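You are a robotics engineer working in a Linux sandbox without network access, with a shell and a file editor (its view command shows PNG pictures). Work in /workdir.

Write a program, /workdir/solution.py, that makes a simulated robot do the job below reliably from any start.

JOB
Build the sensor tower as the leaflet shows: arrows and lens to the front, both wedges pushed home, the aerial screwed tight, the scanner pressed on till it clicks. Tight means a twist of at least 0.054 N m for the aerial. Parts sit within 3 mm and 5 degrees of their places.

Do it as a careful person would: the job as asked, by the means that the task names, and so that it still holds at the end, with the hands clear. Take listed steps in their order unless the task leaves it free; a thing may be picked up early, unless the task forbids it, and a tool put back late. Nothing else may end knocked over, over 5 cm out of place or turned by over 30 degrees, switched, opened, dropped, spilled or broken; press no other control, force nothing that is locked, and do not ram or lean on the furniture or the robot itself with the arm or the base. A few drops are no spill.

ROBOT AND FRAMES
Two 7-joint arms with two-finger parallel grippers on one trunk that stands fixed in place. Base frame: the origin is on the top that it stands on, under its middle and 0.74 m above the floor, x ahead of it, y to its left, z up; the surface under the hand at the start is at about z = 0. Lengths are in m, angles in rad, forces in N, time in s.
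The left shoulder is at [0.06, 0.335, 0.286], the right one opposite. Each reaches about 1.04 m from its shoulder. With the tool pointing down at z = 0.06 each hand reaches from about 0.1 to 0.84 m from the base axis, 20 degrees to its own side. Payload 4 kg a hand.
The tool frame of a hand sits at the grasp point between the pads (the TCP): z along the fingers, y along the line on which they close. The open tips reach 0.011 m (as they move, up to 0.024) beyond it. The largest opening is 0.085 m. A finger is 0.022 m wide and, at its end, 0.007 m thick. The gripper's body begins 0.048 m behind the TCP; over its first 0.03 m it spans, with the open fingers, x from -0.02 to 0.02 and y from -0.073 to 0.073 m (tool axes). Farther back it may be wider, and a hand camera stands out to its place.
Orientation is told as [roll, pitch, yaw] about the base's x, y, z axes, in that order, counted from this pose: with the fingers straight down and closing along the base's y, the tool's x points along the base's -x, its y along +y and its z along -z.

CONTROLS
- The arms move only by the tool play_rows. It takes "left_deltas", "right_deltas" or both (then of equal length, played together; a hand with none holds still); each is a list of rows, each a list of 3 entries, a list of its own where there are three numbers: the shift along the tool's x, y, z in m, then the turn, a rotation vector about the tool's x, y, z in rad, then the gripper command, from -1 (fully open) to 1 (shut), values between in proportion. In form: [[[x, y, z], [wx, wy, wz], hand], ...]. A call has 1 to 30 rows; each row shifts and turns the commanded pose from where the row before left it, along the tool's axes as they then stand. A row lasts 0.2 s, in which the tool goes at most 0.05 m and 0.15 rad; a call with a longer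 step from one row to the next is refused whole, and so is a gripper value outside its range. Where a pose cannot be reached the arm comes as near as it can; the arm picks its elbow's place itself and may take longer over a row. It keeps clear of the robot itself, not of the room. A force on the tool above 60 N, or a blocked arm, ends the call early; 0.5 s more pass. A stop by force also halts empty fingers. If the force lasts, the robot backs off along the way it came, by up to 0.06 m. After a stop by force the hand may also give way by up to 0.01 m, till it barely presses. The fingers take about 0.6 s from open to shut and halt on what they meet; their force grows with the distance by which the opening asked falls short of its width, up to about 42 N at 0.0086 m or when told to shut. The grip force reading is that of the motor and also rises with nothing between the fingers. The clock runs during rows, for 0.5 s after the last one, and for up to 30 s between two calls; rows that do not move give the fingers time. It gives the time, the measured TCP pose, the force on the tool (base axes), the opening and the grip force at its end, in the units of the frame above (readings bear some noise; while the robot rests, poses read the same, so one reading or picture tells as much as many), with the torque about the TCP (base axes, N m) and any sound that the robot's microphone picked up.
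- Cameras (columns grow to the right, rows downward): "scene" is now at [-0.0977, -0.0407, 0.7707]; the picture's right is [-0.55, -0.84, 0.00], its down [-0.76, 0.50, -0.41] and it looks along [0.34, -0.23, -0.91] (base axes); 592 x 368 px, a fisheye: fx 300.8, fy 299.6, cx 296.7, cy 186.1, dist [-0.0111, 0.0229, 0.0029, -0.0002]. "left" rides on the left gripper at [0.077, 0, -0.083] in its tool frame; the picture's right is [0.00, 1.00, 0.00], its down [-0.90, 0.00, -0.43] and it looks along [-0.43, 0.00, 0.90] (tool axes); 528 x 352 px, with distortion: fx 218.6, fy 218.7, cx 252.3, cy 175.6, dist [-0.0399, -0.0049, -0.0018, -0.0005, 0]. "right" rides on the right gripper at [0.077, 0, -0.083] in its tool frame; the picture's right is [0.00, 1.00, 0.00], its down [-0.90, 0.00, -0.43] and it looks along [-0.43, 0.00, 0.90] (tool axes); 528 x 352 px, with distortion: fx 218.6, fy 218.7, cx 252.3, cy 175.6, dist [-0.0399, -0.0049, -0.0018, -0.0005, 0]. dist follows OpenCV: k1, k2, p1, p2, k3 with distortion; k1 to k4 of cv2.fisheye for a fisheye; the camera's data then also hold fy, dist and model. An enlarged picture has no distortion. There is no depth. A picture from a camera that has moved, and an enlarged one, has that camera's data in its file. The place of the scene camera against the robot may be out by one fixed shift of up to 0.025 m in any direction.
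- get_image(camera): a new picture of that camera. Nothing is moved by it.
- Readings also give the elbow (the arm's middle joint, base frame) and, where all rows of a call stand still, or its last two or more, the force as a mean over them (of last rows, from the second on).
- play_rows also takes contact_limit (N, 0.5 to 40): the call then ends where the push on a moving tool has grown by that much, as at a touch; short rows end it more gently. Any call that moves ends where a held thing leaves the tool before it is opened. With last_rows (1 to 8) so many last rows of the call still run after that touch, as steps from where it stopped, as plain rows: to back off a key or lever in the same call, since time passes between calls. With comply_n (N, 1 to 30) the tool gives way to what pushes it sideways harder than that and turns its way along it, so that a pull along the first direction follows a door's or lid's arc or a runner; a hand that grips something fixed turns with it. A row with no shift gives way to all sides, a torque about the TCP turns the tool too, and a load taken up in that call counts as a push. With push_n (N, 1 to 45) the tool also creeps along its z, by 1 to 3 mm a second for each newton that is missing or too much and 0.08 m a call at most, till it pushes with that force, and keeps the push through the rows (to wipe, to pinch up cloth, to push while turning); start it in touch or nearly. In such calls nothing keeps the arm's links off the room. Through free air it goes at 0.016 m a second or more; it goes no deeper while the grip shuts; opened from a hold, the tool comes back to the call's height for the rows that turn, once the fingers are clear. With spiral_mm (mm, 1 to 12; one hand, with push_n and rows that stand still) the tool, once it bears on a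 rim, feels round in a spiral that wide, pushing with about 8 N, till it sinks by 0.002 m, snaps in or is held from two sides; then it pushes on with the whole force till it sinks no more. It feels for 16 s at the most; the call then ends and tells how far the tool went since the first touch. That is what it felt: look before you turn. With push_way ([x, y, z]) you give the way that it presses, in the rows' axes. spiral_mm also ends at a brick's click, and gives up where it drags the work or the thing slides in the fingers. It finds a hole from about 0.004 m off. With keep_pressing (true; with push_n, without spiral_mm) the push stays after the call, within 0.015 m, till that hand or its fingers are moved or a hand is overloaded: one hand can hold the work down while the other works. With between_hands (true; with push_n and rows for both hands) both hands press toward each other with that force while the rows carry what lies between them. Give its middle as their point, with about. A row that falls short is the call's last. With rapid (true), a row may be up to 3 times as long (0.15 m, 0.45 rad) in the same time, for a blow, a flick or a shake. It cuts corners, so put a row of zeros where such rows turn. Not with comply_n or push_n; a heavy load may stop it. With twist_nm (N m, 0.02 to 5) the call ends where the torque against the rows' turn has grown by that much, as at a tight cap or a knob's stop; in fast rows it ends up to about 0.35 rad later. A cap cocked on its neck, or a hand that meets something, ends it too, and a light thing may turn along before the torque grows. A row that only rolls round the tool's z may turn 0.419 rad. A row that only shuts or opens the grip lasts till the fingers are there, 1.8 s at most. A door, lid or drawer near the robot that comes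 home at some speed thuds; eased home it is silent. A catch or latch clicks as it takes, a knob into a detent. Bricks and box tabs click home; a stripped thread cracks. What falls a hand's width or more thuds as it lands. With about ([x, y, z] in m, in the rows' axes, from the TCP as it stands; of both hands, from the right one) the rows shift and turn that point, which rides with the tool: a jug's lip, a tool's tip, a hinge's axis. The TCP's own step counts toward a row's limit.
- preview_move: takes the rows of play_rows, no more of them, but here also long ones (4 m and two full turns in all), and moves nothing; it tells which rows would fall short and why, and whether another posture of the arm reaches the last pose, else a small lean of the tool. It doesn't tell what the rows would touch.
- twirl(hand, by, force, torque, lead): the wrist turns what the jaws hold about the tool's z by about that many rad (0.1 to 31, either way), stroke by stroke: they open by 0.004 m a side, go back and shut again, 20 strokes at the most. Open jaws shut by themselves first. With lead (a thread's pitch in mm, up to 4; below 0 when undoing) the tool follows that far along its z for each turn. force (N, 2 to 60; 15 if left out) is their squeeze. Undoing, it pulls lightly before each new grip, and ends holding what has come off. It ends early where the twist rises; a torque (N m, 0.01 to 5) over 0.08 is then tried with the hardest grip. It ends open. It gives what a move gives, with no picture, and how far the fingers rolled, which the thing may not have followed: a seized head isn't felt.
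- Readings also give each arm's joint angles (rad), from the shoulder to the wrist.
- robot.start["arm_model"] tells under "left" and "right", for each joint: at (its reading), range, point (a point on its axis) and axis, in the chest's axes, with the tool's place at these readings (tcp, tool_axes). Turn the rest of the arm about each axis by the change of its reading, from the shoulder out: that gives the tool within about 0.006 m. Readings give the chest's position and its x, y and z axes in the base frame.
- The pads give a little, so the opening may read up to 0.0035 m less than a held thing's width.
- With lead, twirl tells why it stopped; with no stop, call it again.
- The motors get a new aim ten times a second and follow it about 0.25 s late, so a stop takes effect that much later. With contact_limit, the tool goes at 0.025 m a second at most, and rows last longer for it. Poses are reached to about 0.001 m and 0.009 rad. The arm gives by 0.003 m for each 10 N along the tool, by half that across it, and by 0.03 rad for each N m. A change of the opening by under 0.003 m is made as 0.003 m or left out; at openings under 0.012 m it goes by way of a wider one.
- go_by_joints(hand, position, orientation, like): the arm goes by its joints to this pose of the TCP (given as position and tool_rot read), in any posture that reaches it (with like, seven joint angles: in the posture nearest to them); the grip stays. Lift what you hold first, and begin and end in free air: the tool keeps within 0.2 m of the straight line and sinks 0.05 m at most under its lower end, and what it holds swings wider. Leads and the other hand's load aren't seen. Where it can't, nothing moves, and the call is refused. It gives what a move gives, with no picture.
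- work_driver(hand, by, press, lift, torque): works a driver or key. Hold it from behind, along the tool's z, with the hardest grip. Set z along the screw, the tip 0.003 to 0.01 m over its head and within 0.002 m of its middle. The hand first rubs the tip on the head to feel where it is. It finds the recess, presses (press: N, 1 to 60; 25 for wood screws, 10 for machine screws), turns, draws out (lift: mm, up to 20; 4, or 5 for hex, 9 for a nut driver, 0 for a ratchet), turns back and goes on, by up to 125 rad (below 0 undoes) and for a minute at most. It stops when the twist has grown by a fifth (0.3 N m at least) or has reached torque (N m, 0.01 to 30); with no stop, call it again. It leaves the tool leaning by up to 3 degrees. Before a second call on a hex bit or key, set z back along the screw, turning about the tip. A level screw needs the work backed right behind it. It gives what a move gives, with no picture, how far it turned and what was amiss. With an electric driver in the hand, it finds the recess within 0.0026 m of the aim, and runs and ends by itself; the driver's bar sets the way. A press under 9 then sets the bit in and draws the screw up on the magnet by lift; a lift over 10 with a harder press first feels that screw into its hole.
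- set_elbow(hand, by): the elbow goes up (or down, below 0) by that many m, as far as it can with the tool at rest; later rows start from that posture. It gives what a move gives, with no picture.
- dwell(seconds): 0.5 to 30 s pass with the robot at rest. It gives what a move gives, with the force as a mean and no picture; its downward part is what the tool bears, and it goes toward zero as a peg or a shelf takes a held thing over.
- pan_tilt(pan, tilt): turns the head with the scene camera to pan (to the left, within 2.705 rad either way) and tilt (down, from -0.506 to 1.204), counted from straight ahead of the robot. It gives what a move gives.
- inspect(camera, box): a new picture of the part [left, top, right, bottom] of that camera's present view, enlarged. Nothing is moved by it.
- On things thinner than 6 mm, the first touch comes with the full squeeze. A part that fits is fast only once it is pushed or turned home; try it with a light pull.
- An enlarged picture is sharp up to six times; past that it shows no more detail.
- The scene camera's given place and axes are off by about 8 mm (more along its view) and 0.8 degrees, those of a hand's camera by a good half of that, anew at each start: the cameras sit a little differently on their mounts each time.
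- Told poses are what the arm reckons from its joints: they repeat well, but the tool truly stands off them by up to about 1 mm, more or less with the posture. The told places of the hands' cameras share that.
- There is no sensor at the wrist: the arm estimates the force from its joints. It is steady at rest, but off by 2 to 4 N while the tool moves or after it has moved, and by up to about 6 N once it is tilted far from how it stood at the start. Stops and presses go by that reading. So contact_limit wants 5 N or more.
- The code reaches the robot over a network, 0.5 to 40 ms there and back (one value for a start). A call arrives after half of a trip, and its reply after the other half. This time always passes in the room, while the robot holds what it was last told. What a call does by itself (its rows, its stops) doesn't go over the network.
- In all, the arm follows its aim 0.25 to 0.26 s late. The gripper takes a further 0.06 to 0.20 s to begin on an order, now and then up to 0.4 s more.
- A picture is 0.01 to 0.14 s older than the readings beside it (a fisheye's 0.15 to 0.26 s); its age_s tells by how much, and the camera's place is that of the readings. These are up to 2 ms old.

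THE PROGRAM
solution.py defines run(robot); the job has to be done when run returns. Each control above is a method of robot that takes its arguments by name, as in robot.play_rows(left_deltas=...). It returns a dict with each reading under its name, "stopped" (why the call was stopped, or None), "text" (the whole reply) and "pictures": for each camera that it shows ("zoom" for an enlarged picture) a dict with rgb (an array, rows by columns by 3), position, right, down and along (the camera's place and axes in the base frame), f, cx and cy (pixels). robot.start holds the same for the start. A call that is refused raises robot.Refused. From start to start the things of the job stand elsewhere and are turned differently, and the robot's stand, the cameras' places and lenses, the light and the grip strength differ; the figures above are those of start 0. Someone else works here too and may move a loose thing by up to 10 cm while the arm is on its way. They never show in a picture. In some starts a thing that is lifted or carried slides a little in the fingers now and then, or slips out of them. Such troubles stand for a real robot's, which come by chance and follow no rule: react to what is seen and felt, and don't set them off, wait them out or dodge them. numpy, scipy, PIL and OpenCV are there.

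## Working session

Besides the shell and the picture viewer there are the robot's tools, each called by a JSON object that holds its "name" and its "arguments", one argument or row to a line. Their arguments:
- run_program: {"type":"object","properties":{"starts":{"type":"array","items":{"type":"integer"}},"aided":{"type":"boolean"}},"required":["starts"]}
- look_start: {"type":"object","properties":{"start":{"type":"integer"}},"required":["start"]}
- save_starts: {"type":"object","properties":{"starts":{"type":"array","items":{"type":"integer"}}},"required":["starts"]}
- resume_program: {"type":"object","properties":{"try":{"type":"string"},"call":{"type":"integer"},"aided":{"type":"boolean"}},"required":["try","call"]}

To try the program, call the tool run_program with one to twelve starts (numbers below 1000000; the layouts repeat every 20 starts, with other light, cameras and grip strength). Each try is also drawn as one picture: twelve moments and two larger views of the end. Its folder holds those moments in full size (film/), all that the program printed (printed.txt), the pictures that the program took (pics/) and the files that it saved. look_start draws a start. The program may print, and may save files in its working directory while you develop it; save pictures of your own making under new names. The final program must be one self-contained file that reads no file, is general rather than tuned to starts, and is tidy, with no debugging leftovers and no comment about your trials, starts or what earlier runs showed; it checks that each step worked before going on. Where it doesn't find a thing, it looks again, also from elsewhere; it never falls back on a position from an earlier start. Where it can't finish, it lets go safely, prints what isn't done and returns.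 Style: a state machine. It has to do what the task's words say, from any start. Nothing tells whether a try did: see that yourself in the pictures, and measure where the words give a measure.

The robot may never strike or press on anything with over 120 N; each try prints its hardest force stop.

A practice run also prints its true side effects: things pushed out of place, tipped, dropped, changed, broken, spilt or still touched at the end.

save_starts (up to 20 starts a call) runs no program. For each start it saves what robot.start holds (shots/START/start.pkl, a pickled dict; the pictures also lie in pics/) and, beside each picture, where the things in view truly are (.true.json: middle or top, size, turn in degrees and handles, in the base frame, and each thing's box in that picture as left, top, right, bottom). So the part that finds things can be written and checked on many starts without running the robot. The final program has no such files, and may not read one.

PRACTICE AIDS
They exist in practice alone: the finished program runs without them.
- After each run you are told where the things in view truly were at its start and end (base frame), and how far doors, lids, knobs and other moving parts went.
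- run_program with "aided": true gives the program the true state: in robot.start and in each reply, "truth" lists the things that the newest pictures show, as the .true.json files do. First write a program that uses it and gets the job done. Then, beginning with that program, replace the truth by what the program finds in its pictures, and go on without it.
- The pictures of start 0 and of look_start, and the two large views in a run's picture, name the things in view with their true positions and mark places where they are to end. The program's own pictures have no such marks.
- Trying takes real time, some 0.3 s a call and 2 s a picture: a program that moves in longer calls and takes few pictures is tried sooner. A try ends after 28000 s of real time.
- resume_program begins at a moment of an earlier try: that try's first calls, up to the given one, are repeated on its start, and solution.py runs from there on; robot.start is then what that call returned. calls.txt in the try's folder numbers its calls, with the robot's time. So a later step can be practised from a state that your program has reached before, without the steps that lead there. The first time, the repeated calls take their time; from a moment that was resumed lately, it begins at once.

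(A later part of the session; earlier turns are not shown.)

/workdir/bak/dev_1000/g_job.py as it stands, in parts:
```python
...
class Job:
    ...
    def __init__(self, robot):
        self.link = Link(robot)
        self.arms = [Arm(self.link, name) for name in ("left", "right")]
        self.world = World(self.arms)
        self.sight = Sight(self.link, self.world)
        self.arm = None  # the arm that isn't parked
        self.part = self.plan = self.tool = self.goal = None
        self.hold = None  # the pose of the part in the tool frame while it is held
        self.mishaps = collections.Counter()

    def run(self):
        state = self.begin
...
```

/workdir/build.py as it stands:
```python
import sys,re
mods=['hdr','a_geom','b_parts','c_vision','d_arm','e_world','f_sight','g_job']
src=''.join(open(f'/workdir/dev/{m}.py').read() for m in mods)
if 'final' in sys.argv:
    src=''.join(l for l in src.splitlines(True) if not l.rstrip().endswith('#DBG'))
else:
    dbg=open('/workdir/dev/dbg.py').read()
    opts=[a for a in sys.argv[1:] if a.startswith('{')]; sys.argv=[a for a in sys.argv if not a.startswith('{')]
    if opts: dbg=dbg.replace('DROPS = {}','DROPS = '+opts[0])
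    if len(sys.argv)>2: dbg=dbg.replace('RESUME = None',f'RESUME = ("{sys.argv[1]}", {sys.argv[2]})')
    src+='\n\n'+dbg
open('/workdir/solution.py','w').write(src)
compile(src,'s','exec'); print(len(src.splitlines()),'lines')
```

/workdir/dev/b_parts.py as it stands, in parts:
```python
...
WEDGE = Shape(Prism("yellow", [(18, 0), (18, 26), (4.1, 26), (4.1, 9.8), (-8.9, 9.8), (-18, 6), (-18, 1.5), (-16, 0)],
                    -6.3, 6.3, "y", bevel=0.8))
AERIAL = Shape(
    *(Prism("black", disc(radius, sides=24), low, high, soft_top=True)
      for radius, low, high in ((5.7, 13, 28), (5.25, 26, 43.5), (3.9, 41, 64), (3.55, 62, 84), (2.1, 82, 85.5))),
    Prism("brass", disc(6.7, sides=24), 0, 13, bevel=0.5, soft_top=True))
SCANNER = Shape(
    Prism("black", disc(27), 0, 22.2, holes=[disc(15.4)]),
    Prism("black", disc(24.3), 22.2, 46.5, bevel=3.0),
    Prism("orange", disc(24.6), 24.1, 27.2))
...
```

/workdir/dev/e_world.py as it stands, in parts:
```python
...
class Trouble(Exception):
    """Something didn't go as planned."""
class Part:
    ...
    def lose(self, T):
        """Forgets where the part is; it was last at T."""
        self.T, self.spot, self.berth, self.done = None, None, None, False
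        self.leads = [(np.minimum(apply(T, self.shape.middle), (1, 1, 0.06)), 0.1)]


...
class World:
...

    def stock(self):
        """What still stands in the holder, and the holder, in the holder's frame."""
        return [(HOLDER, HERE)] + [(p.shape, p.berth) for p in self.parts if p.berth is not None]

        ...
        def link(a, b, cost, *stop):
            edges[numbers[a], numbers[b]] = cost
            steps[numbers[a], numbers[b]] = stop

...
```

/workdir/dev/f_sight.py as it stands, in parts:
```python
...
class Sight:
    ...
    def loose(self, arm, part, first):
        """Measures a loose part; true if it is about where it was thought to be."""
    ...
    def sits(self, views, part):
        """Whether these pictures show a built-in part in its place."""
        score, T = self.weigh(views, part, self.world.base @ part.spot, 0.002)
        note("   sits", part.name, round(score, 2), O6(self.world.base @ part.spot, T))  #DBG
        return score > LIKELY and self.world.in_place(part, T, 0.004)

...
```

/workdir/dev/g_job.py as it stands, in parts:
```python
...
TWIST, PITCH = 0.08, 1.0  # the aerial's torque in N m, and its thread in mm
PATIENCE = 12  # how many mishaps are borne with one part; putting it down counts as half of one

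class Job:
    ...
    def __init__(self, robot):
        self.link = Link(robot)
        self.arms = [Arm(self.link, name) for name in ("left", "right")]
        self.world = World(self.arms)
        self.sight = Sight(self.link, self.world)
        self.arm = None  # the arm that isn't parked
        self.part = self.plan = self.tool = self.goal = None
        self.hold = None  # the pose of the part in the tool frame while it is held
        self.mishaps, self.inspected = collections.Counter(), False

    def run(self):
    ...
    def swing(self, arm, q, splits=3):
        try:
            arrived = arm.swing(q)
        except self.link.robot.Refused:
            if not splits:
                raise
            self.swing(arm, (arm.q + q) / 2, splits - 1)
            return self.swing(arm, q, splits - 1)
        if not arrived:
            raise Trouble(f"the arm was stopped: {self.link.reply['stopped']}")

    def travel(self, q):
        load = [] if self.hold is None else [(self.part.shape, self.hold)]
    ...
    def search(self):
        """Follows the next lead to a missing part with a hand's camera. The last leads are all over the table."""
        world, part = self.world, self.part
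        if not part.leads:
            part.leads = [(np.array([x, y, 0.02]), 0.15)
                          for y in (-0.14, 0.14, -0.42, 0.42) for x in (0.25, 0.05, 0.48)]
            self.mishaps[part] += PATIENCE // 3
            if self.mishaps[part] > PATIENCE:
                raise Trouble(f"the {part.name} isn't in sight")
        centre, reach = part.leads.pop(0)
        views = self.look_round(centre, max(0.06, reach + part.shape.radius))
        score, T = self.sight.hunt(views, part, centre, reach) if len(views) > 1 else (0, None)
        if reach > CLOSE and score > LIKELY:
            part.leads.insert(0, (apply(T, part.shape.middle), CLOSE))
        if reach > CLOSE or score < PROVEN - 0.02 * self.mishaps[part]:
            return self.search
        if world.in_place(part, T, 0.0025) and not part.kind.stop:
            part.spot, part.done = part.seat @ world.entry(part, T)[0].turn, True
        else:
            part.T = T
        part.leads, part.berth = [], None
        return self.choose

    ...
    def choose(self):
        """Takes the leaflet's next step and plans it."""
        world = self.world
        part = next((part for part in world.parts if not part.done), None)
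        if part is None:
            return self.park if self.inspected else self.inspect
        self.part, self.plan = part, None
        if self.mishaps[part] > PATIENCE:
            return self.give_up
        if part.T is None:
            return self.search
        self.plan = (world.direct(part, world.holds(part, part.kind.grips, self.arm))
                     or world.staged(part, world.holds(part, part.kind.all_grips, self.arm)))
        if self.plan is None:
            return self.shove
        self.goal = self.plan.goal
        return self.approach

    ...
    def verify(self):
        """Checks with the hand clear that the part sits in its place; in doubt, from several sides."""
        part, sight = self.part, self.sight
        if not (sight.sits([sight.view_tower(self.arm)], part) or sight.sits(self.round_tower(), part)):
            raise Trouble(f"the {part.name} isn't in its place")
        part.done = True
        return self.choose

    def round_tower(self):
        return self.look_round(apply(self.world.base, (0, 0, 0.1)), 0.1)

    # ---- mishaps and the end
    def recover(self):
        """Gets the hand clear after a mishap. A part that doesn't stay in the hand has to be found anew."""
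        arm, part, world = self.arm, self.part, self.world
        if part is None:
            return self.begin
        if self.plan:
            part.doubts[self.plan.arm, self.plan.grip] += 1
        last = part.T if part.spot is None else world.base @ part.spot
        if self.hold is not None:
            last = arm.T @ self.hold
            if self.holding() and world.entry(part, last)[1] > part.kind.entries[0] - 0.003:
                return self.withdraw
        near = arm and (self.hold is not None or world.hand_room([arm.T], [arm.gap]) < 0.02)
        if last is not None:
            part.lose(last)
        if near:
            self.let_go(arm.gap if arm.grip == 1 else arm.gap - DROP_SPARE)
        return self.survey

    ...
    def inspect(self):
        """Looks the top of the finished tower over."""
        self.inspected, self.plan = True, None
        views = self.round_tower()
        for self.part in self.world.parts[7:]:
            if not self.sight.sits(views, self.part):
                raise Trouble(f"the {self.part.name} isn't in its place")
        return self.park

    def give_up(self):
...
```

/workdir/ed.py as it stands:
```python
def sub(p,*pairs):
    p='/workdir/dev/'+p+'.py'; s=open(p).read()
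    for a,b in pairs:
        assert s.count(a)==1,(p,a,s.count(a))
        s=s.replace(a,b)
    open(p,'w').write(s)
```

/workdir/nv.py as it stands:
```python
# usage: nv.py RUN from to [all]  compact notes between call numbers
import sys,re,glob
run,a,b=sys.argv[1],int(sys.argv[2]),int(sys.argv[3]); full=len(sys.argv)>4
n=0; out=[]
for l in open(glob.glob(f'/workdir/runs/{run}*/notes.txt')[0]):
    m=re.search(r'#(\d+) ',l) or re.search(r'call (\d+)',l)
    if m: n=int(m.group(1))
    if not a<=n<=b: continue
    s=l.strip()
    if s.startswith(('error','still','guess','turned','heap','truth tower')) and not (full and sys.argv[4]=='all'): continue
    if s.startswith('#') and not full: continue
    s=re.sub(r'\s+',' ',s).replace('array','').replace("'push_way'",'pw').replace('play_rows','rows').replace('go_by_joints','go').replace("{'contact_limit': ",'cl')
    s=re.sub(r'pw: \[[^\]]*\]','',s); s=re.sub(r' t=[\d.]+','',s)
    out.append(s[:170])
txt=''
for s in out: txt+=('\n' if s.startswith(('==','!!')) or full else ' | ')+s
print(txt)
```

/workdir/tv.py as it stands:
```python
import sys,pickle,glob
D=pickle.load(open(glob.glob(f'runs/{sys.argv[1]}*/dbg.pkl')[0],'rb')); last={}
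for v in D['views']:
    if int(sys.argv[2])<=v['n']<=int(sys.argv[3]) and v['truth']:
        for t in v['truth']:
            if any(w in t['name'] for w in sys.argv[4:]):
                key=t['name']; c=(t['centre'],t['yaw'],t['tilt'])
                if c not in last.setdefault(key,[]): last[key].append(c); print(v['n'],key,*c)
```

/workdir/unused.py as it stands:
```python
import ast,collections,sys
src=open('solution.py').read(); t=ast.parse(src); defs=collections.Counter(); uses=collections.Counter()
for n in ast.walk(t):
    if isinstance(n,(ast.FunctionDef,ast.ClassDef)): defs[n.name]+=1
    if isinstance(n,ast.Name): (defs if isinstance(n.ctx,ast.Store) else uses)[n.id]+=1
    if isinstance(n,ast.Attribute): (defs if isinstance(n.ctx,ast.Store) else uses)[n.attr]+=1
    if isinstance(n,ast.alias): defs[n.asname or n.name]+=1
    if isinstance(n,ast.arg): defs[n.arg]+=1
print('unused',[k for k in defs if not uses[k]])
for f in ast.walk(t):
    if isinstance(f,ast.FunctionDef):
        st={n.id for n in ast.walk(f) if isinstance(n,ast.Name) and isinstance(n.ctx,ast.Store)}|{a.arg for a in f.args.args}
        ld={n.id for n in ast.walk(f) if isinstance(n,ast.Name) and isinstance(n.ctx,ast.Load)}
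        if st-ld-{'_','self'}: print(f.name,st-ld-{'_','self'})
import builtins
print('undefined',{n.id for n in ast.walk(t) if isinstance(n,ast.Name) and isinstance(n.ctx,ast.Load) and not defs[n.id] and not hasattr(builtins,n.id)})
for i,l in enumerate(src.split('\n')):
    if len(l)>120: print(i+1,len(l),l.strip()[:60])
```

```bash
cd /workdir && cat dev/f_sight.py
```

```text
# ---------------------------------------------------------------- finding things
# A score is the likeness of the colours plus the support of the edges, 2 at best.

LIKELY, SURE, PROVEN = 0.9, 1.25, 1.55
CLOSE = 0.02  # the reach of a close look at a part that has been found


def corners_of(items, margin=0.0):
    return np.vstack([apply(T, shape.corners + margin * np.sign(shape.corners - shape.middle)) for shape, T in items])


def square(x, y, half, low=0.0, high=0.03):
    return np.array([(x + a, y + b, z) for a in (-half, half) for b in (-half, half) for z in (low, high)])


def fit_standing(view, items, T, reach, hiders):
    """Fits the items of a frame that stands on the table near T."""
    shape, first = items[0]
    centre = shift(*apply(T @ first, shape.middle)[:2])
    slack = [reach, reach, 0.5 * MM, 0.003, 0.003, min(0.3, 2 * reach / shape.radius)]
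    found = fit([view], placed(items, inv(centre) @ T), centre, slack, reach, hiders)
    return found._replace(T=found.T @ inv(centre) @ T)


def refit(view, items, T, reach, hiders):
    """The score and the pose of a frame with these items that stands near T."""
    found = fit_standing(view, items, T, reach, hiders)
    return found.support + view.likeness(placed(items, found.T), hiders), found.T


def best(scored):
    return max(scored, key=lambda pair: pair[0], default=(0.0, None))


def marked(view, shape, T, hiders):
    """How well the mark that tells a shape's way round shows at T, from -0.5 to 0.5; 0 if it can't be seen."""
    hiders = [*hiders, (shape, T)]
    if shape not in MARKS or len(view.edges([(MARKS[shape], T)], hiders)[0]) < 8:
        return 0.0
    return fit([view], [(MARKS[shape], HERE)], T, [0.3 * MM] * 3 + [1e-5] * 3, MM, hiders).support - 0.5


def right_way_round(view, items, T, hiders):
    """Fits the items near T, also turned about, and keeps the way round that suits best."""
    shape, first = items[0]
    centre = apply(T @ first, shape.middle)
    yaws = (0, 90, 180, 270) if shape in (CAMERA, BASE) else (0, 180)
    found = [refit(view, items, about(centre, yaw * DEG * UP) @ T, 0.007, hiders) for yaw in yaws]
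    marks = [marked(view, shape, P @ first, hiders) for _, P in found]
    note("   round", [round(s, 2) for s, _ in found], np.round(marks, 2))  #DBG
    marks[0] += 0.15
    return best((score + mark, (score, P)) for (score, P), mark in zip(found, marks))[1]


class Sight:
    """Keeps the world's poses up to date from the cameras."""

    def __init__(self, link, world):
        self.link, self.world = link, world
        self.head, self.mount = None, HERE

    def scene(self, points):
        view = self.link.enlarge("scene", self.head @ self.mount, self.mount, points)
        view.robot = [item for arm in self.world.arms for item in hand_at(arm.T, arm.gap)] + [(STANDS, HERE)]
        return view

    def overview(self):
        """The whole table from the head, then closer pictures that cover it."""
        squares = [(0.28, 0, 0.48)] + [(x, y, 0.2) for x in (0.07, 0.38) for y in (-0.33, 0, 0.33)]
        return [self.scene(square(*each)) for each in squares]

    # ---- from the head

    def face_table(self):
        self.link.call("pan_tilt", pan=0.0, tilt=1.204)
        self.head = self.link.enlarge("scene", HERE, HERE, None).told

    def room(self):
        """Finds the table and the leaflet on it."""
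        views, hiders = [self.scene(square(0.3, 0, 0.5))], [(COLUMN, HERE)]
        table = strongest(fit(views, [(TABLE, HERE)], shift(x, y), [0.05] * 2 + [0.01] * 4, 0.05, hiders)
                          for x in (0.15, 0.21, 0.27, 0.33) for y in (-0.12, -0.04, 0.04, 0.12))
        leaflet = strongest(fit(views, [(LEAFLET, HERE)], flat(table.T[0, 3] + x, y, 0, -90 * DEG),
                                [0.03, 0.03, 0.005, 0.005, 0.005, 0.04], 0.04, hiders)
                            for x in (0.24, 0.28) for y in np.arange(-0.24, 0.25, 0.04))
        note("room", P6(table.T), round(table.support, 2), P6(leaflet.T), round(leaflet.support, 2))  #DBG
        self.world.table, self.world.leaflet = shift(*table.T[:2, 3]), levelled(leaflet.T)

    def seek(self, views, items, others, yaws=range(0, 360, 10)):
        """The pose on the table at which the items suit any of these pictures best, or None."""
        shape, found = items[0][0], []
        for view in views:
            for _, guess in view.guesses(items, yaws, self.world.on_table, view.covered(others)):
                score, T = refit(view, items, guess, max(0.005, shape.radius / 8), others)
                if view.shows(corners_of(placed(items[:1], T))).mean() > 0.7:
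                    found.append((score, T))
        score, T = best(found)
        note("   seek", name_of(shape), sorted([round(s, 2) for s, _ in found])[::-1][:5], T is not None and P6(T))  #DBG
        return T if score > LIKELY else None

    def still_there(self, views, items, T, others):
        if T is None:
            return False
        views = [view for view in views if view.shows(corners_of(placed(items, T))).all()]
        score, seen = best(refit(view, items, T, 0.005, others) for view in views[:2])
        note("   still", name_of(items[0][0]), round(score, 2), seen is not None and O6(T, seen))  #DBG
        return score > SURE and apart(T, seen)[0] < 0.005

    def locate(self, views, items, last, others):
        """The pose of the base or the holder with its parts. Where a fallen part hides it, it keeps its last pose."""
        if self.still_there(views, items, last, others):
            return last
        if last is not None:
            T = self.seek(views[:1], items, others, yaw_of(last) / DEG + np.arange(-40, 41, 10))
            return levelled(T) if T is not None and apart(last, T)[0] < 0.15 else last
        T = self.seek(views[:1], items, others)
        if T is None:
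            raise Trouble("the base or the holder isn't in sight")
        return levelled(right_way_round(self.scene(corners_of(placed(items, T), 0.02)), items, T, others)[1])

    def survey(self):
        """Checks that the base and the holder are where they were, and looks for them if not."""
        world, views = self.world, self.overview()
        others = [(COLUMN, HERE), (LEAFLET, world.leaflet)]
        world.base = self.locate(views[:1], world.tower(), world.base, others)
        world.set_holder(self.locate(views, world.stock(), world.holder, others + placed(world.tower(), world.base)))
        return views

    def loose_parts(self, views):
        world = self.world
        parts = [part for part in world.parts if part.berth is None and part.spot is None and not part.leads]
        for part in parts:
            if not self.still_there(views[::-1], [(part.shape, HERE)], part.T, world.things(part)):
                part.T = None
        for part in sorted(parts, key=lambda part: -part.shape.radius):
            if part.T is None:
                part.T = self.seek(views[int(part.shape.radius < 0.05):], [(part.shape, HERE)], world.things(part),
                                   [0] if part.kind.round else range(0, 360, 12))

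    # ---- how the cameras sit

    def roughly(self, view, play):
        """Fits the base to a picture whose camera may be some centimetres off its told place."""
        world, hiders = self.world, [(COLUMN, HERE)]
        return strongest(fit([view], world.tower(), shift(x, y) @ world.base, [0.02, 0.02, *play, 0.05], 0.015, hiders)
                         for x, y in itertools.product(np.linspace(-0.06, 0.06, 7), repeat=2))

    def calibrate_hand(self, arm, seen):
        """Finds how the camera sits on the hand, and the base's true place, from fits of the base."""
        def misfit(x):
            mount, base = pose(x[:3], x[3:6]), flat(x[6], x[7], 0, x[8])
            rows = [x[:6] / np.repeat([0.003, 0.006], 3)]
            for view, found in seen:
                spread = np.linalg.inv(found.weight + np.eye(6)) + np.diag(np.repeat([0.5 * MM, 0.002], 3) ** 2)
                error = offset(base, view.told @ mount @ inv(view.T) @ found.T)
                rows.append(np.linalg.solve(np.linalg.cholesky(spread), error))
            return np.concatenate(rows)

        base = self.world.base
        x = least_squares(misfit, np.r_[np.zeros(6), base[:2, 3], yaw_of(base)], x_scale=0.001).x
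        arm.mount, self.world.base = pose(x[:3], x[3:6]), flat(x[6], x[7], 0, x[8])
        note("mount", arm.name, P6(arm.mount), P6(self.world.base), np.round(misfit(x), 1))  #DBG

    def calibrate_head(self):
        """Corrects the scene camera's place by the base, whose true place the hands have told."""
        world = self.world
        view = self.scene(corners_of([(BASE, world.base)], 0.05))
        found = self.roughly(view, (0.03, 0.01, 0.01))
        if found.support < 0.6:
            raise Trouble("the base isn't seen from the head")
        self.mount = inv(self.head) @ world.base @ inv(found.T) @ view.T
        note("head", P6(self.mount), round(found.support, 2))  #DBG

    # ---- from a hand

    def loose(self, arm, part, first):
        """Measures a loose part; true if it is about where it was thought to be."""
        world, items, upright = self.world, [(part.shape, HERE)], lean_of(part.T) < 0.1
        view = arm.look(corners_of([(part.shape, part.T)], 0.02))
        if part.berth is not None and first:
            score, T = refit(view, world.stock(), world.holder, 0.008, [])
            note("   holder", round(score, 2), O6(world.holder, T))  #DBG
            if score < LIKELY:
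                return False
            world.set_holder(T)
        hiders = world.things(part)
        if first and upright and len(part.kind.turns) == 1:
            score, T = right_way_round(view, items, part.T, hiders)
            score *= marked(view, part.shape, T, hiders) > -0.2
        else:
            score, T = refit(view, items, part.T, 0.007 if first and part.berth is None else 0.003, hiders)
        if part.kind.round and upright:
            T = frame(T[:3, 3], part.T[:3, :3])
        note("   loose", round(score, 2), O6(part.T, T), P6(T))  #DBG
        if score > LIKELY:
            part.T = T
        return score > LIKELY

    def held(self, arm, part, hold, grip):
        """The pose of the held part in the hand, or None. It counts as slid from `hold` only if that is clear."""
        view = arm.look(corners_of([(part.shape, arm.T @ hold)], 0.006))
        hiders, down = self.world.things(part), -view.tool[2, :3]
        pivot = view.tool @ pose(apply(inv(grip.T), grip.touch), (0, math.atan2(down[0], down[2]), 0))
        items = [(part.shape, inv(pivot) @ view.tool @ hold)]
        trace_held(view, arm, part, hold, apply(inv(grip.T), grip.touch), hiders)  #DBG

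        def attempt(fall, pitch, play):
            slack = np.array([play[0], 1.5, play[1], 0.7, play[2], 3 if part.shape is ROOF else 0.4])
            start = pivot @ pose((0, 0, fall * MM), (0, pitch * DEG, 0))
            near = fit([view], items, start, slack * np.repeat([MM, DEG], 3), 0.003, hiders)
            return fit([view], items, near.T, np.array([30, 10, 30, 0.1, 30, 1]) * 1e-7, MM, hiders)

        def likeliest(fits):
            """A wedge's edges are easily mistaken for each other, so its colour has to speak for a change, too."""
            fits = [kept, *fits]
            colours = [view.likeness(placed(items, each.T), hiders) for each in fits]
            least = colours[0] + (0.03 if part.shape is WEDGE else -0.2)
            return strongest(each for each, colour in zip(fits, colours) if each is kept or colour > least)

        kept = attempt(0, 0, (0.15, 0.15, 0.15))
        falls = [attempt(fall, 0, (0.3, 2, 0.15)) for fall in range(-3, 19, 3)]
        slid = likeliest(falls)
        found = slid if abs(offset(pivot, slid.T)[2]) > 1.5 * MM and slid.support > kept.support + 0.04 else kept
        enough = slid.support + (0.25 if part.shape is WEDGE else 0.13)
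        note("      guess", round(kept.support, 2), round(slid.support, 2), O6(pivot, slid.T))  #DBG
        if enough < 0.97:
            turned = likeliest(attempt(fall, pitch, (0.3 + abs(pitch) / 20, 3, 5))
                               for fall in (0, 5, 10) for pitch in range(-28, 29, 7))
            note("      turned", round(turned.support, 2), O6(pivot, turned.T))  #DBG
            found = turned if turned.support > enough else found
        note("   held", round(found.support, 2), O6(pivot, found.T))  #DBG
        return inv(view.tool) @ found.T @ items[0][1] if strongest([found, *falls]).support > 0.45 else None

    def follow_base(self, view, hiders, skip=None):
        """Renews the base's pose by this picture; true if the tower is about where it was."""
        world = self.world
        for reach in (0.005, 0.015):
            found = fit_standing(view, world.tower(skip=skip), levelled(world.base), reach, hiders)
            note("   tower", round(found.support, 2), O6(world.base, found.T))  #DBG
            if found.support > 0.68:
                world.base = found.T
                return True
        return False

    def view_tower(self, arm):
        world = self.world
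        view = arm.look(corners_of(placed(world.tower(), world.base), 0.005))
        self.follow_base(view, world.around())
        return view

    def mates(self, arm, part, hold):
        """Measures the tower; gives the base's pose going by the things that take the part, or None."""
        world = self.world
        view = arm.look(corners_of(placed(world.tower(None if part.shape is ROOF else part.mates), world.base), 0.008))
        hiders = [(part.shape, view.tool @ hold), *world.around(part)]
        if not self.follow_base(view, hiders, part):
            return None
        T = world.base
        if part.mates == ["base"]:
            return T
        mates, centre = world.tower(part.mates), shift(*part.seat[:3, 3])
        hiders += placed([item for item in world.tower(skip=part) if not any(item[1] is P for _, P in mates)], T)
        slack = [MM, MM, 0.3 * MM, 0.2 * DEG, 0.2 * DEG, DEG]
        found = fit([view], placed(mates, inv(centre)), T @ centre, slack, 0.002, hiders)
        note("   mates", round(found.support, 2), O6(T @ centre, found.T))  #DBG
        return found.T @ inv(centre)

    def weigh(self, views, part, T, play, tilt=1.0):
        """Fits the part, within `play` of T, to all these pictures at once; gives the score and the pose."""
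        shape, hiders = part.shape, self.world.things(part)
        centre, swing = shift(*apply(T, shape.middle)), play / shape.radius
        items = [(shape, inv(centre) @ T)]
        centre = fit(views, items, centre, [play] * 3 + [tilt * swing] * 2 + [swing], 1.5 * play, hiders).T
        scores = []
        for view in views:
            own = fit([view], items, centre, [0.4 * MM] * 3 + [0.4 * MM / shape.radius] * 3, MM, hiders)
            likeness = view.likeness(placed(items, own.T), hiders, band=False)
            mark = marked(view, shape, own.T @ items[0][1], hiders)
            scores.append(1.5 * own.support + 0.5 * likeness + 0.5 * mark)
        T = centre @ items[0][1]
        sunk = clearance(bare(apply(T, shape.wire)), [(ROOM, self.world.table), *hiders]) < -0.005
        return np.mean(sorted(scores)[-2:]) - sunk, T

    def sits(self, views, part):
        """Whether these pictures show a built-in part in its place."""
        score, T = self.weigh(views, part, self.world.base @ part.spot, 0.002)
        note("   sits", part.name, round(score, 2), O6(self.world.base @ part.spot, T))  #DBG
        return score > LIKELY and self.world.in_place(part, T, 0.004)

    def climb(self, views, part, score, T):
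        """Betters a pose and its score by fitting the part anew from chance poses close by."""
        shape, chance = part.shape, np.random.default_rng(0)
        for x in chance.normal(0, 1, (8, 6)):
            start = shift(*x[:3] * shape.radius / 20) @ about(apply(T, shape.middle), 0.15 * x[3:]) @ T
            score, T = best([(score, T), self.weigh(views, part, start, shape.radius / 8)])
        return score, T

    def hunt(self, views, part, centre, reach):
        """The score and the pose of a part that lies anyhow near the centre, or on its way into the tower."""
        world, shape = self.world, part.shape
        heap = Heap(views, shape, world.things(part))
        guesses = [(T, shape.radius / 8, colour / 2) for colour, T in heap.guesses(centre, reach)]
        seat = world.base @ part.seat
        if np.linalg.norm((apply(seat, shape.middle) - centre)[:2]) < reach + 0.02:
            guesses += [(seat @ shift(*-back * part.kind.way), 0.002, 0.0)
                        for back in np.arange(0, part.kind.entries[0] + 0.005, 0.004)]
        found = [(self.weigh(views, part, T, play), bonus) for T, play, bonus in guesses]
        found = [(score + bonus, T) for (score, T), bonus in found]
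        note("   hunt", np.round(sorted([s for s, _ in found])[::-1][:8], 2), len(found))  #DBG
        score, T = best(found)
        if T is None or reach > CLOSE:
            return score, T
        leaders = distinct(found, 3, 0.0, shape.radius / 2, 45 * DEG) or [(score, T)]
        T = best(self.climb(views, part, *self.weigh(views, part, P, 0.002)) for _, P in leaders)[1]
        twins = [T @ about(shape.middle, math.pi * axis) for axis in (np.zeros(3), *np.eye(3))]
        note("   twins", [round(self.weigh(views, part, P, 0.002)[0], 2) for P in twins])  #DBG
        score, T = best(self.weigh(views, part, P, 0.002) for P in twins)
        axes = np.vstack([T[:3, :3].T, -T[:3, :3].T])
        level = about(apply(T, shape.middle), np.cross(axes[axes[:, 2].argmax()], UP)) @ T
        finer = [self.weigh(views, part, T, 0.002), self.weigh(views, part, level, 0.002, 0.01)]
        note("   finer", [(round(s, 2), P6(P)) for s, P in finer])  #DBG
        score, T = finer[int(finer[1][0] > finer[0][0] - 0.05)]
        if part.kind.round:
            z = T[:3, 2]
            y = unit(np.cross(UP, z) if abs(z[2]) < 0.99 else np.cross(z, (1, 0, 0)))
            T = frame(T[:3, 3], np.c_[np.cross(y, z), y, z])
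        return score, T
```

```bash
cd /workdir && cat > e.py <<'EOF'
exec(open('ed.py').read())
sub('g_job',
('''PATIENCE = 12 ''','''STRIDE = 0.8  # the most that a joint turns in one call
PATIENCE = 12 '''),
('''        self.mishaps, self.inspected = collections.Counter(), False
''','''        self.mishaps = collections.Counter()
        self.unsure = []  # the built-in parts that are to be looked over
'''),
('''        try:
            arrived = arm.swing(q)
        except self.link.robot.Refused:
            if not splits:
                raise
            self.swing(arm, (arm.q + q) / 2, splits - 1)
            return self.swing(arm, q, splits - 1)
        if not arrived:
            raise Trouble(f"the arm was stopped: {self.link.reply['stopped']}")
''','''        """Goes to a posture in short strides, since a long one strays from the straight line of the joints."""
        if np.abs(q - arm.q).max() < STRIDE:
            try:
                if not arm.swing(q):
                    raise Trouble(f"the arm was stopped: {self.link.reply['stopped']}")
                return
            except self.link.robot.Refused:
                if not splits:
                    raise
                splits -= 1
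        self.swing(arm, (arm.q + q) / 2, splits)
        self.swing(arm, q, splits)
'''),
('''            return self.park if self.inspected else self.inspect
''','''            return self.inspect if self.unsure else self.park
'''),
('''            return self.search
        self.plan = (world.direct''','''            return self.search
        if self.unsure:
            return self.inspect
        self.plan = (world.direct'''),
('''        part.done = True
        return self.choose

    def round_tower''','''        part.done = True
        if all(each.done for each in self.world.parts):
            self.unsure = self.world.on_roof()
        return self.choose

    def round_tower'''),
('''            part.lose(last)
        if near:''','''            part.lose(last)
            self.unsure = world.on_roof()
        if near:'''),
('''        """Looks the top of the finished tower over."""
        self.inspected, self.plan = True, None
        views = self.round_tower()
        for self.part in self.world.parts[7:]:
            if not self.sight.sits(views, self.part):
                raise Trouble(f"the {self.part.name} isn't in its place")
        return self.park
''','''        """Looks over the parts on the roof, which a falling part or the hand may have knocked loose."""
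        parts, self.unsure, self.plan = self.unsure, [], None
        views = self.round_tower()
        for self.part in parts:
            if not self.sight.sits(views, self.part):
                raise Trouble(f"the {self.part.name} isn't in its place")
        return self.choose
'''))
sub('e_world',
('''    def stock(self):''','''    def on_roof(self):
        return [part for part in self.parts if part.done and part.shape in (WEDGE, AERIAL, SCANNER)]

    def stock(self):'''))
EOF
python e.py; python nv.py 031_start169 200 520 | grep -nE -B3 -A6 '^!!' | cut -c1-330 | head -70; cat runs/031_start169/printed.txt
```

```text
32-== approach left wedge call 289 | round [(1.96), (1.19)] [0. 0.] | loose 1.96 [-2.69 -2.59 -0.26 -0.02 -0.03 0.27] [ 405.5 -275.6 -0.3 -0. -0. -72.4]
33-== grasp left wedge call 293 | loose 1.92 [-0.76 0.39 0.11 -0.01 -0.04 0.01] [ 405.6 -274.8 -0.2 -0. -0.1 -72.4]
34-== lift left wedge call 298
35:!! INDUCED drop of the left wedge in lift | truth wedge [0.28, -0.278, 0.013] -90.0 0 [0.0, 0.026] | truth wedge [0.404, -0.276, 0.013] -73.0 0 [0.0, 0.026]
36-== recover left wedge call 303
37-== survey left wedge call 305
38-== choose left wedge call 313
39-== search left wedge call 313 | tower 0.88 [-1.6 -4.26 -0.13 -0.03 0.13 0.31] | hunt [2.24 2.19 1.75 1.75 1.7 1.66 1.65 1.65] 51 | found [ 403. -276. 13.] 1 truth [([0.28, -0.278, 0.013], 0), ([0.404, -0.276, 0.013], 0)]
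40-== search left wedge call 320 | tower 0.9 [-0.23 -0.39 0.04 0.01 -0.02 0. ] | hunt [2.31 2.31 1.66 1.6 1.51 1.47 1.44 1.43] 56 | twins [(1.88), (1.14), (1.04), (1.32)] | finer [((1.88), ([ 402.9, -275.7, 0.1, 0.2, 0.1, -73.1])), ((1.88), ([ 402.9, -275.7, 0.1, 0. , 0. , -73.1]))] | found [ 403. -276. 13.] 0 truth [([0.28, -0.
41-== choose left wedge call 327
--
55-== carry right wedge call 369
56-== lower right wedge call 370 | held 0.23 [-0.04 1.03 -0.01 -0.04 0.06 -0.02] | tower 0.87 [ 0.25 -0.41 0.32 -0.04 0.11 -0.18] | mates 0.85 [-0.03 0.23 -0.04 0.02 -0. -0.02] | held 0.91 [-0.26 0.35 -1.05 -0.19 1.78 -1.01] | tower 0.84 [ 0.21 0.11 0.17 0.1 -0.08 -0.2 ] | mates 0.92 [-0.17 0.37 0.01 -0.07 0.01 0.39]
57-== slide_in right wedge call 377 | held 0.78 [-0.08 0.15 -0.08 0.32 -0.01 -0.1 ] | tower 0.42 [ 3.4 -0.23 0.28 0.15 -0.02 -0.27] | tower 0.69 [-4.54 -0.34 0.74 0.19 -0.25 -0.09] | mates 0.84 [ 0.16 -0.15 0.35 0.01 -0.32 -0. ] | slid 20.8 [20.8 1.34 -0.06 0.17 0.48 0.34]
58:!! the right wedge doesn't go in | truth wedge [0.303, 0.023, 0.114] -101.0 2 [0.1, 0.128] | truth wedge [0.322, 0.138, 0.113] 80.0 0 [0.1, 0.126]
59-== recover right wedge call 381
60-== withdraw right wedge call 381 | tower 0.88 [ 1.11 0.46 -0.98 -0.05 0.14 0.03] | mates 0.74 [ 0.01 0.23 -0.02 -0.09 -0. 0.09]
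61-== carry right wedge call 383
62-== lower right wedge call 384 | held 0.91 [ 0.02 -0.17 0.06 -0.18 0. -0.16] | tower 0.9 [-0.29 -0.02 0.33 0.04 0.08 -0.07] | mates 0.91 [ 0.13 -0.14 -0.04 -0.01 -0.01 -0.12] | held 0.96 [-0.01 0.16 0.04 0.27 -0. 0.07] | tower 0.86 [ 0.08 -0.13 0.08 0. -0.03 0.03] | mates 0.89 [-0.19 -0.69 0.17 0.15 -0.15 -0.45]
63-== slide_in right wedge call 391 | held 0.98 [-0.06 0.02 -0.07 -0.02 -0.01 0.04] | tower 0.76 [-0.65 -0.17 0.21 -0.12 -0.19 0.16] | mates 0.88 [ 0.2 0.37 0.33 -0.1 -0.34 0.01] | slid 15.6 [15.61 -1.62 -0.4 0.23 0.35 -0.57]
64-== release right wedge call 394
--
66-== verify right wedge call 404 | tower 0.9 [-0.16 -0.1 0.07 -0.02 0.06 -0.03] | sits right wedge 1.78 [ 0.63 0.16 1.49 -0.68 -0.92 0.3 ]
67-== choose right wedge call 405
68-== approach aerial call 405 | holder 1.27 [-0.64 0.36 0.41 0.15 0.09 0.22] | loose 0.05 [-4.26 -0.96 0.05 0. 0. 0. ] [412.7 306.5 12. 0. 0. -79.2]
69:!! the aerial isn't where it was | truth aerial [0.398, 0.356, 0.018] -171.0 91 [0.009, 0.027]
70-== recover aerial call 410
71-== survey aerial call 412
72-== choose aerial call 420
73-== search aerial call 420 | tower 0.88 [-0.12 -1.26 -0.4 -0.18 -0.09 0.02] | hunt [2.14 2.1 2.04 1.82 1.74 1.73 1.71 1.58] 56 | found [400. 357. 17.] 87 truth [([0.398, 0.356, 0.018], 91)]
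74-== search aerial call 427 | tower 0.87 [-0.13 -0.14 0.75 -0.03 -0.05 -0.08] | hunt [2.14 2.12 2.09 2.07 2.04 1.87 1.83 1.81] 68 | twins [(1.71), (0.87), (0.87), (1.66)] | finer [((1.71), ([ 405.3, 313.6, 19.9, 90.8, -12.1, -171.6])), ((1.68), ([ 405.3, 313.4, 19.4, 90. , -0.1, -171.5]))] | found [399. 356. 19.] 90 truth [([0.
75-== choose aerial call 434
carry: INDUCED drop of the left wall in carry
lift: INDUCED drop of the left wedge in lift
slide_in: the right wedge doesn't go in
approach: the aerial isn't where it was
The tower is built.
calls 507 cpu 154
```

```bash
cd /workdir && python tv.py 031_start169 1 410 aerial; grep -n "INDUCED" -B4 runs/031_start169/notes.txt | head -6 | cut -c1-150; python build.py; python unused.py; python build.py "{'p':0.12,'scanner':0.6,'aerial':0.3,'seed':11}"
```

```text
4 aerial [0.414, 0.303, 0.055] -79.0 0
78 aerial [0.399, 0.356, 0.018] -171.0 91
189 aerial [0.398, 0.356, 0.018] -171.0 91
147-      #72 t=154.9 play_rows left 3  p=[373.2 189.7 200.8] F=[1.4, 1.6, 1.1] gap=0.0244 gf=0.0   
148-      error [ 0.02 -0.22 -0.03  0.04  0.21 -0.13]
149-      #73 t=156.0 play_rows left 1  p=[373.2 189.7 200.8] F=[1.5, 1.7, 1.2] gap=0.0 gf=25.7   
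150-      error [ 0.02 -0.22 -0.03  0.04  0.21 -0.24]
151:!! INDUCED drop of the left wall in carry
--
2371 lines
unused ['draw', '__init__', '_', '_drops', '_m']
undefined {'e'}
1508 121 note("   seek", name_of(shape), sorted([round(s, 2) for s, _
2227 157 cv2.circle(im, (int(((u + .5) * scale - .5) * 16), int(((v +
2232 148 cv2.imwrite(out,cv2.resize(np.vstack([np.hstack(ims[i:i+cols
2253 121 extra = {k: v for k, v in args.items() if k not in ('hand', 
2256 179 keys = [(k, r[k]) for k in r if not k.startswith(('left_', '
2257 275 note(f"      #{_CALLS[0]} t={r['t']} {control} {h} {len(rows
2260 249 _VIEWS.append(dict(n=view.number, camera=camera, told=view.t
2266 227 if len(views) == 1 and len(_FITS) < 6000: _FITS.append(dict(
2276 199 _HUNTS.append(dict(views=[v.number for v in views], robot=[n
2278 268 if truth: note('   found', T is not None and np.round(apply(
2287 206 plan = job._drops = {p.name: rng.choice(DROPS.get('where', [
2294 148 path = [arm.q] + job.world.route(arm, job.world.posture(arm,
2298 128 job.measure(); P = line(job.goal.over, job.goal.near, 0.001)
2306 132 if where == 'carry' and job.goal.turn is not None and job.pa
2311 133 if free(T, BASE, w.around(job.part)) and w.posture(job.arm, 
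2323 133 parts=[{k: v for k, v in vars(p).items() if k not in ('kind'
2324 128 arms=[dict(aim=a.aim, mount=a.mount, grip=a.grip, lens=a.len
2331 123 s = [s for s in pickle.load(open(f'/workdir/runs/{RESUME[0]}
2338 164 _HELD.append(dict(n=view.number, name=part.name, tool=view.t
2347 183 if job.part is None or job.part.name.split()[-1] in x['name'
2359 129 pickle.dump(dict(views=_VIEWS, fits=_FITS, states=_STATES, h
2368 121 seen += [(x['centre'], x['yaw']) for x in (t['things'] if is
2370 126 note('   base', seen[:1], np.round(link.reply['left_joint an
2371 lines
```

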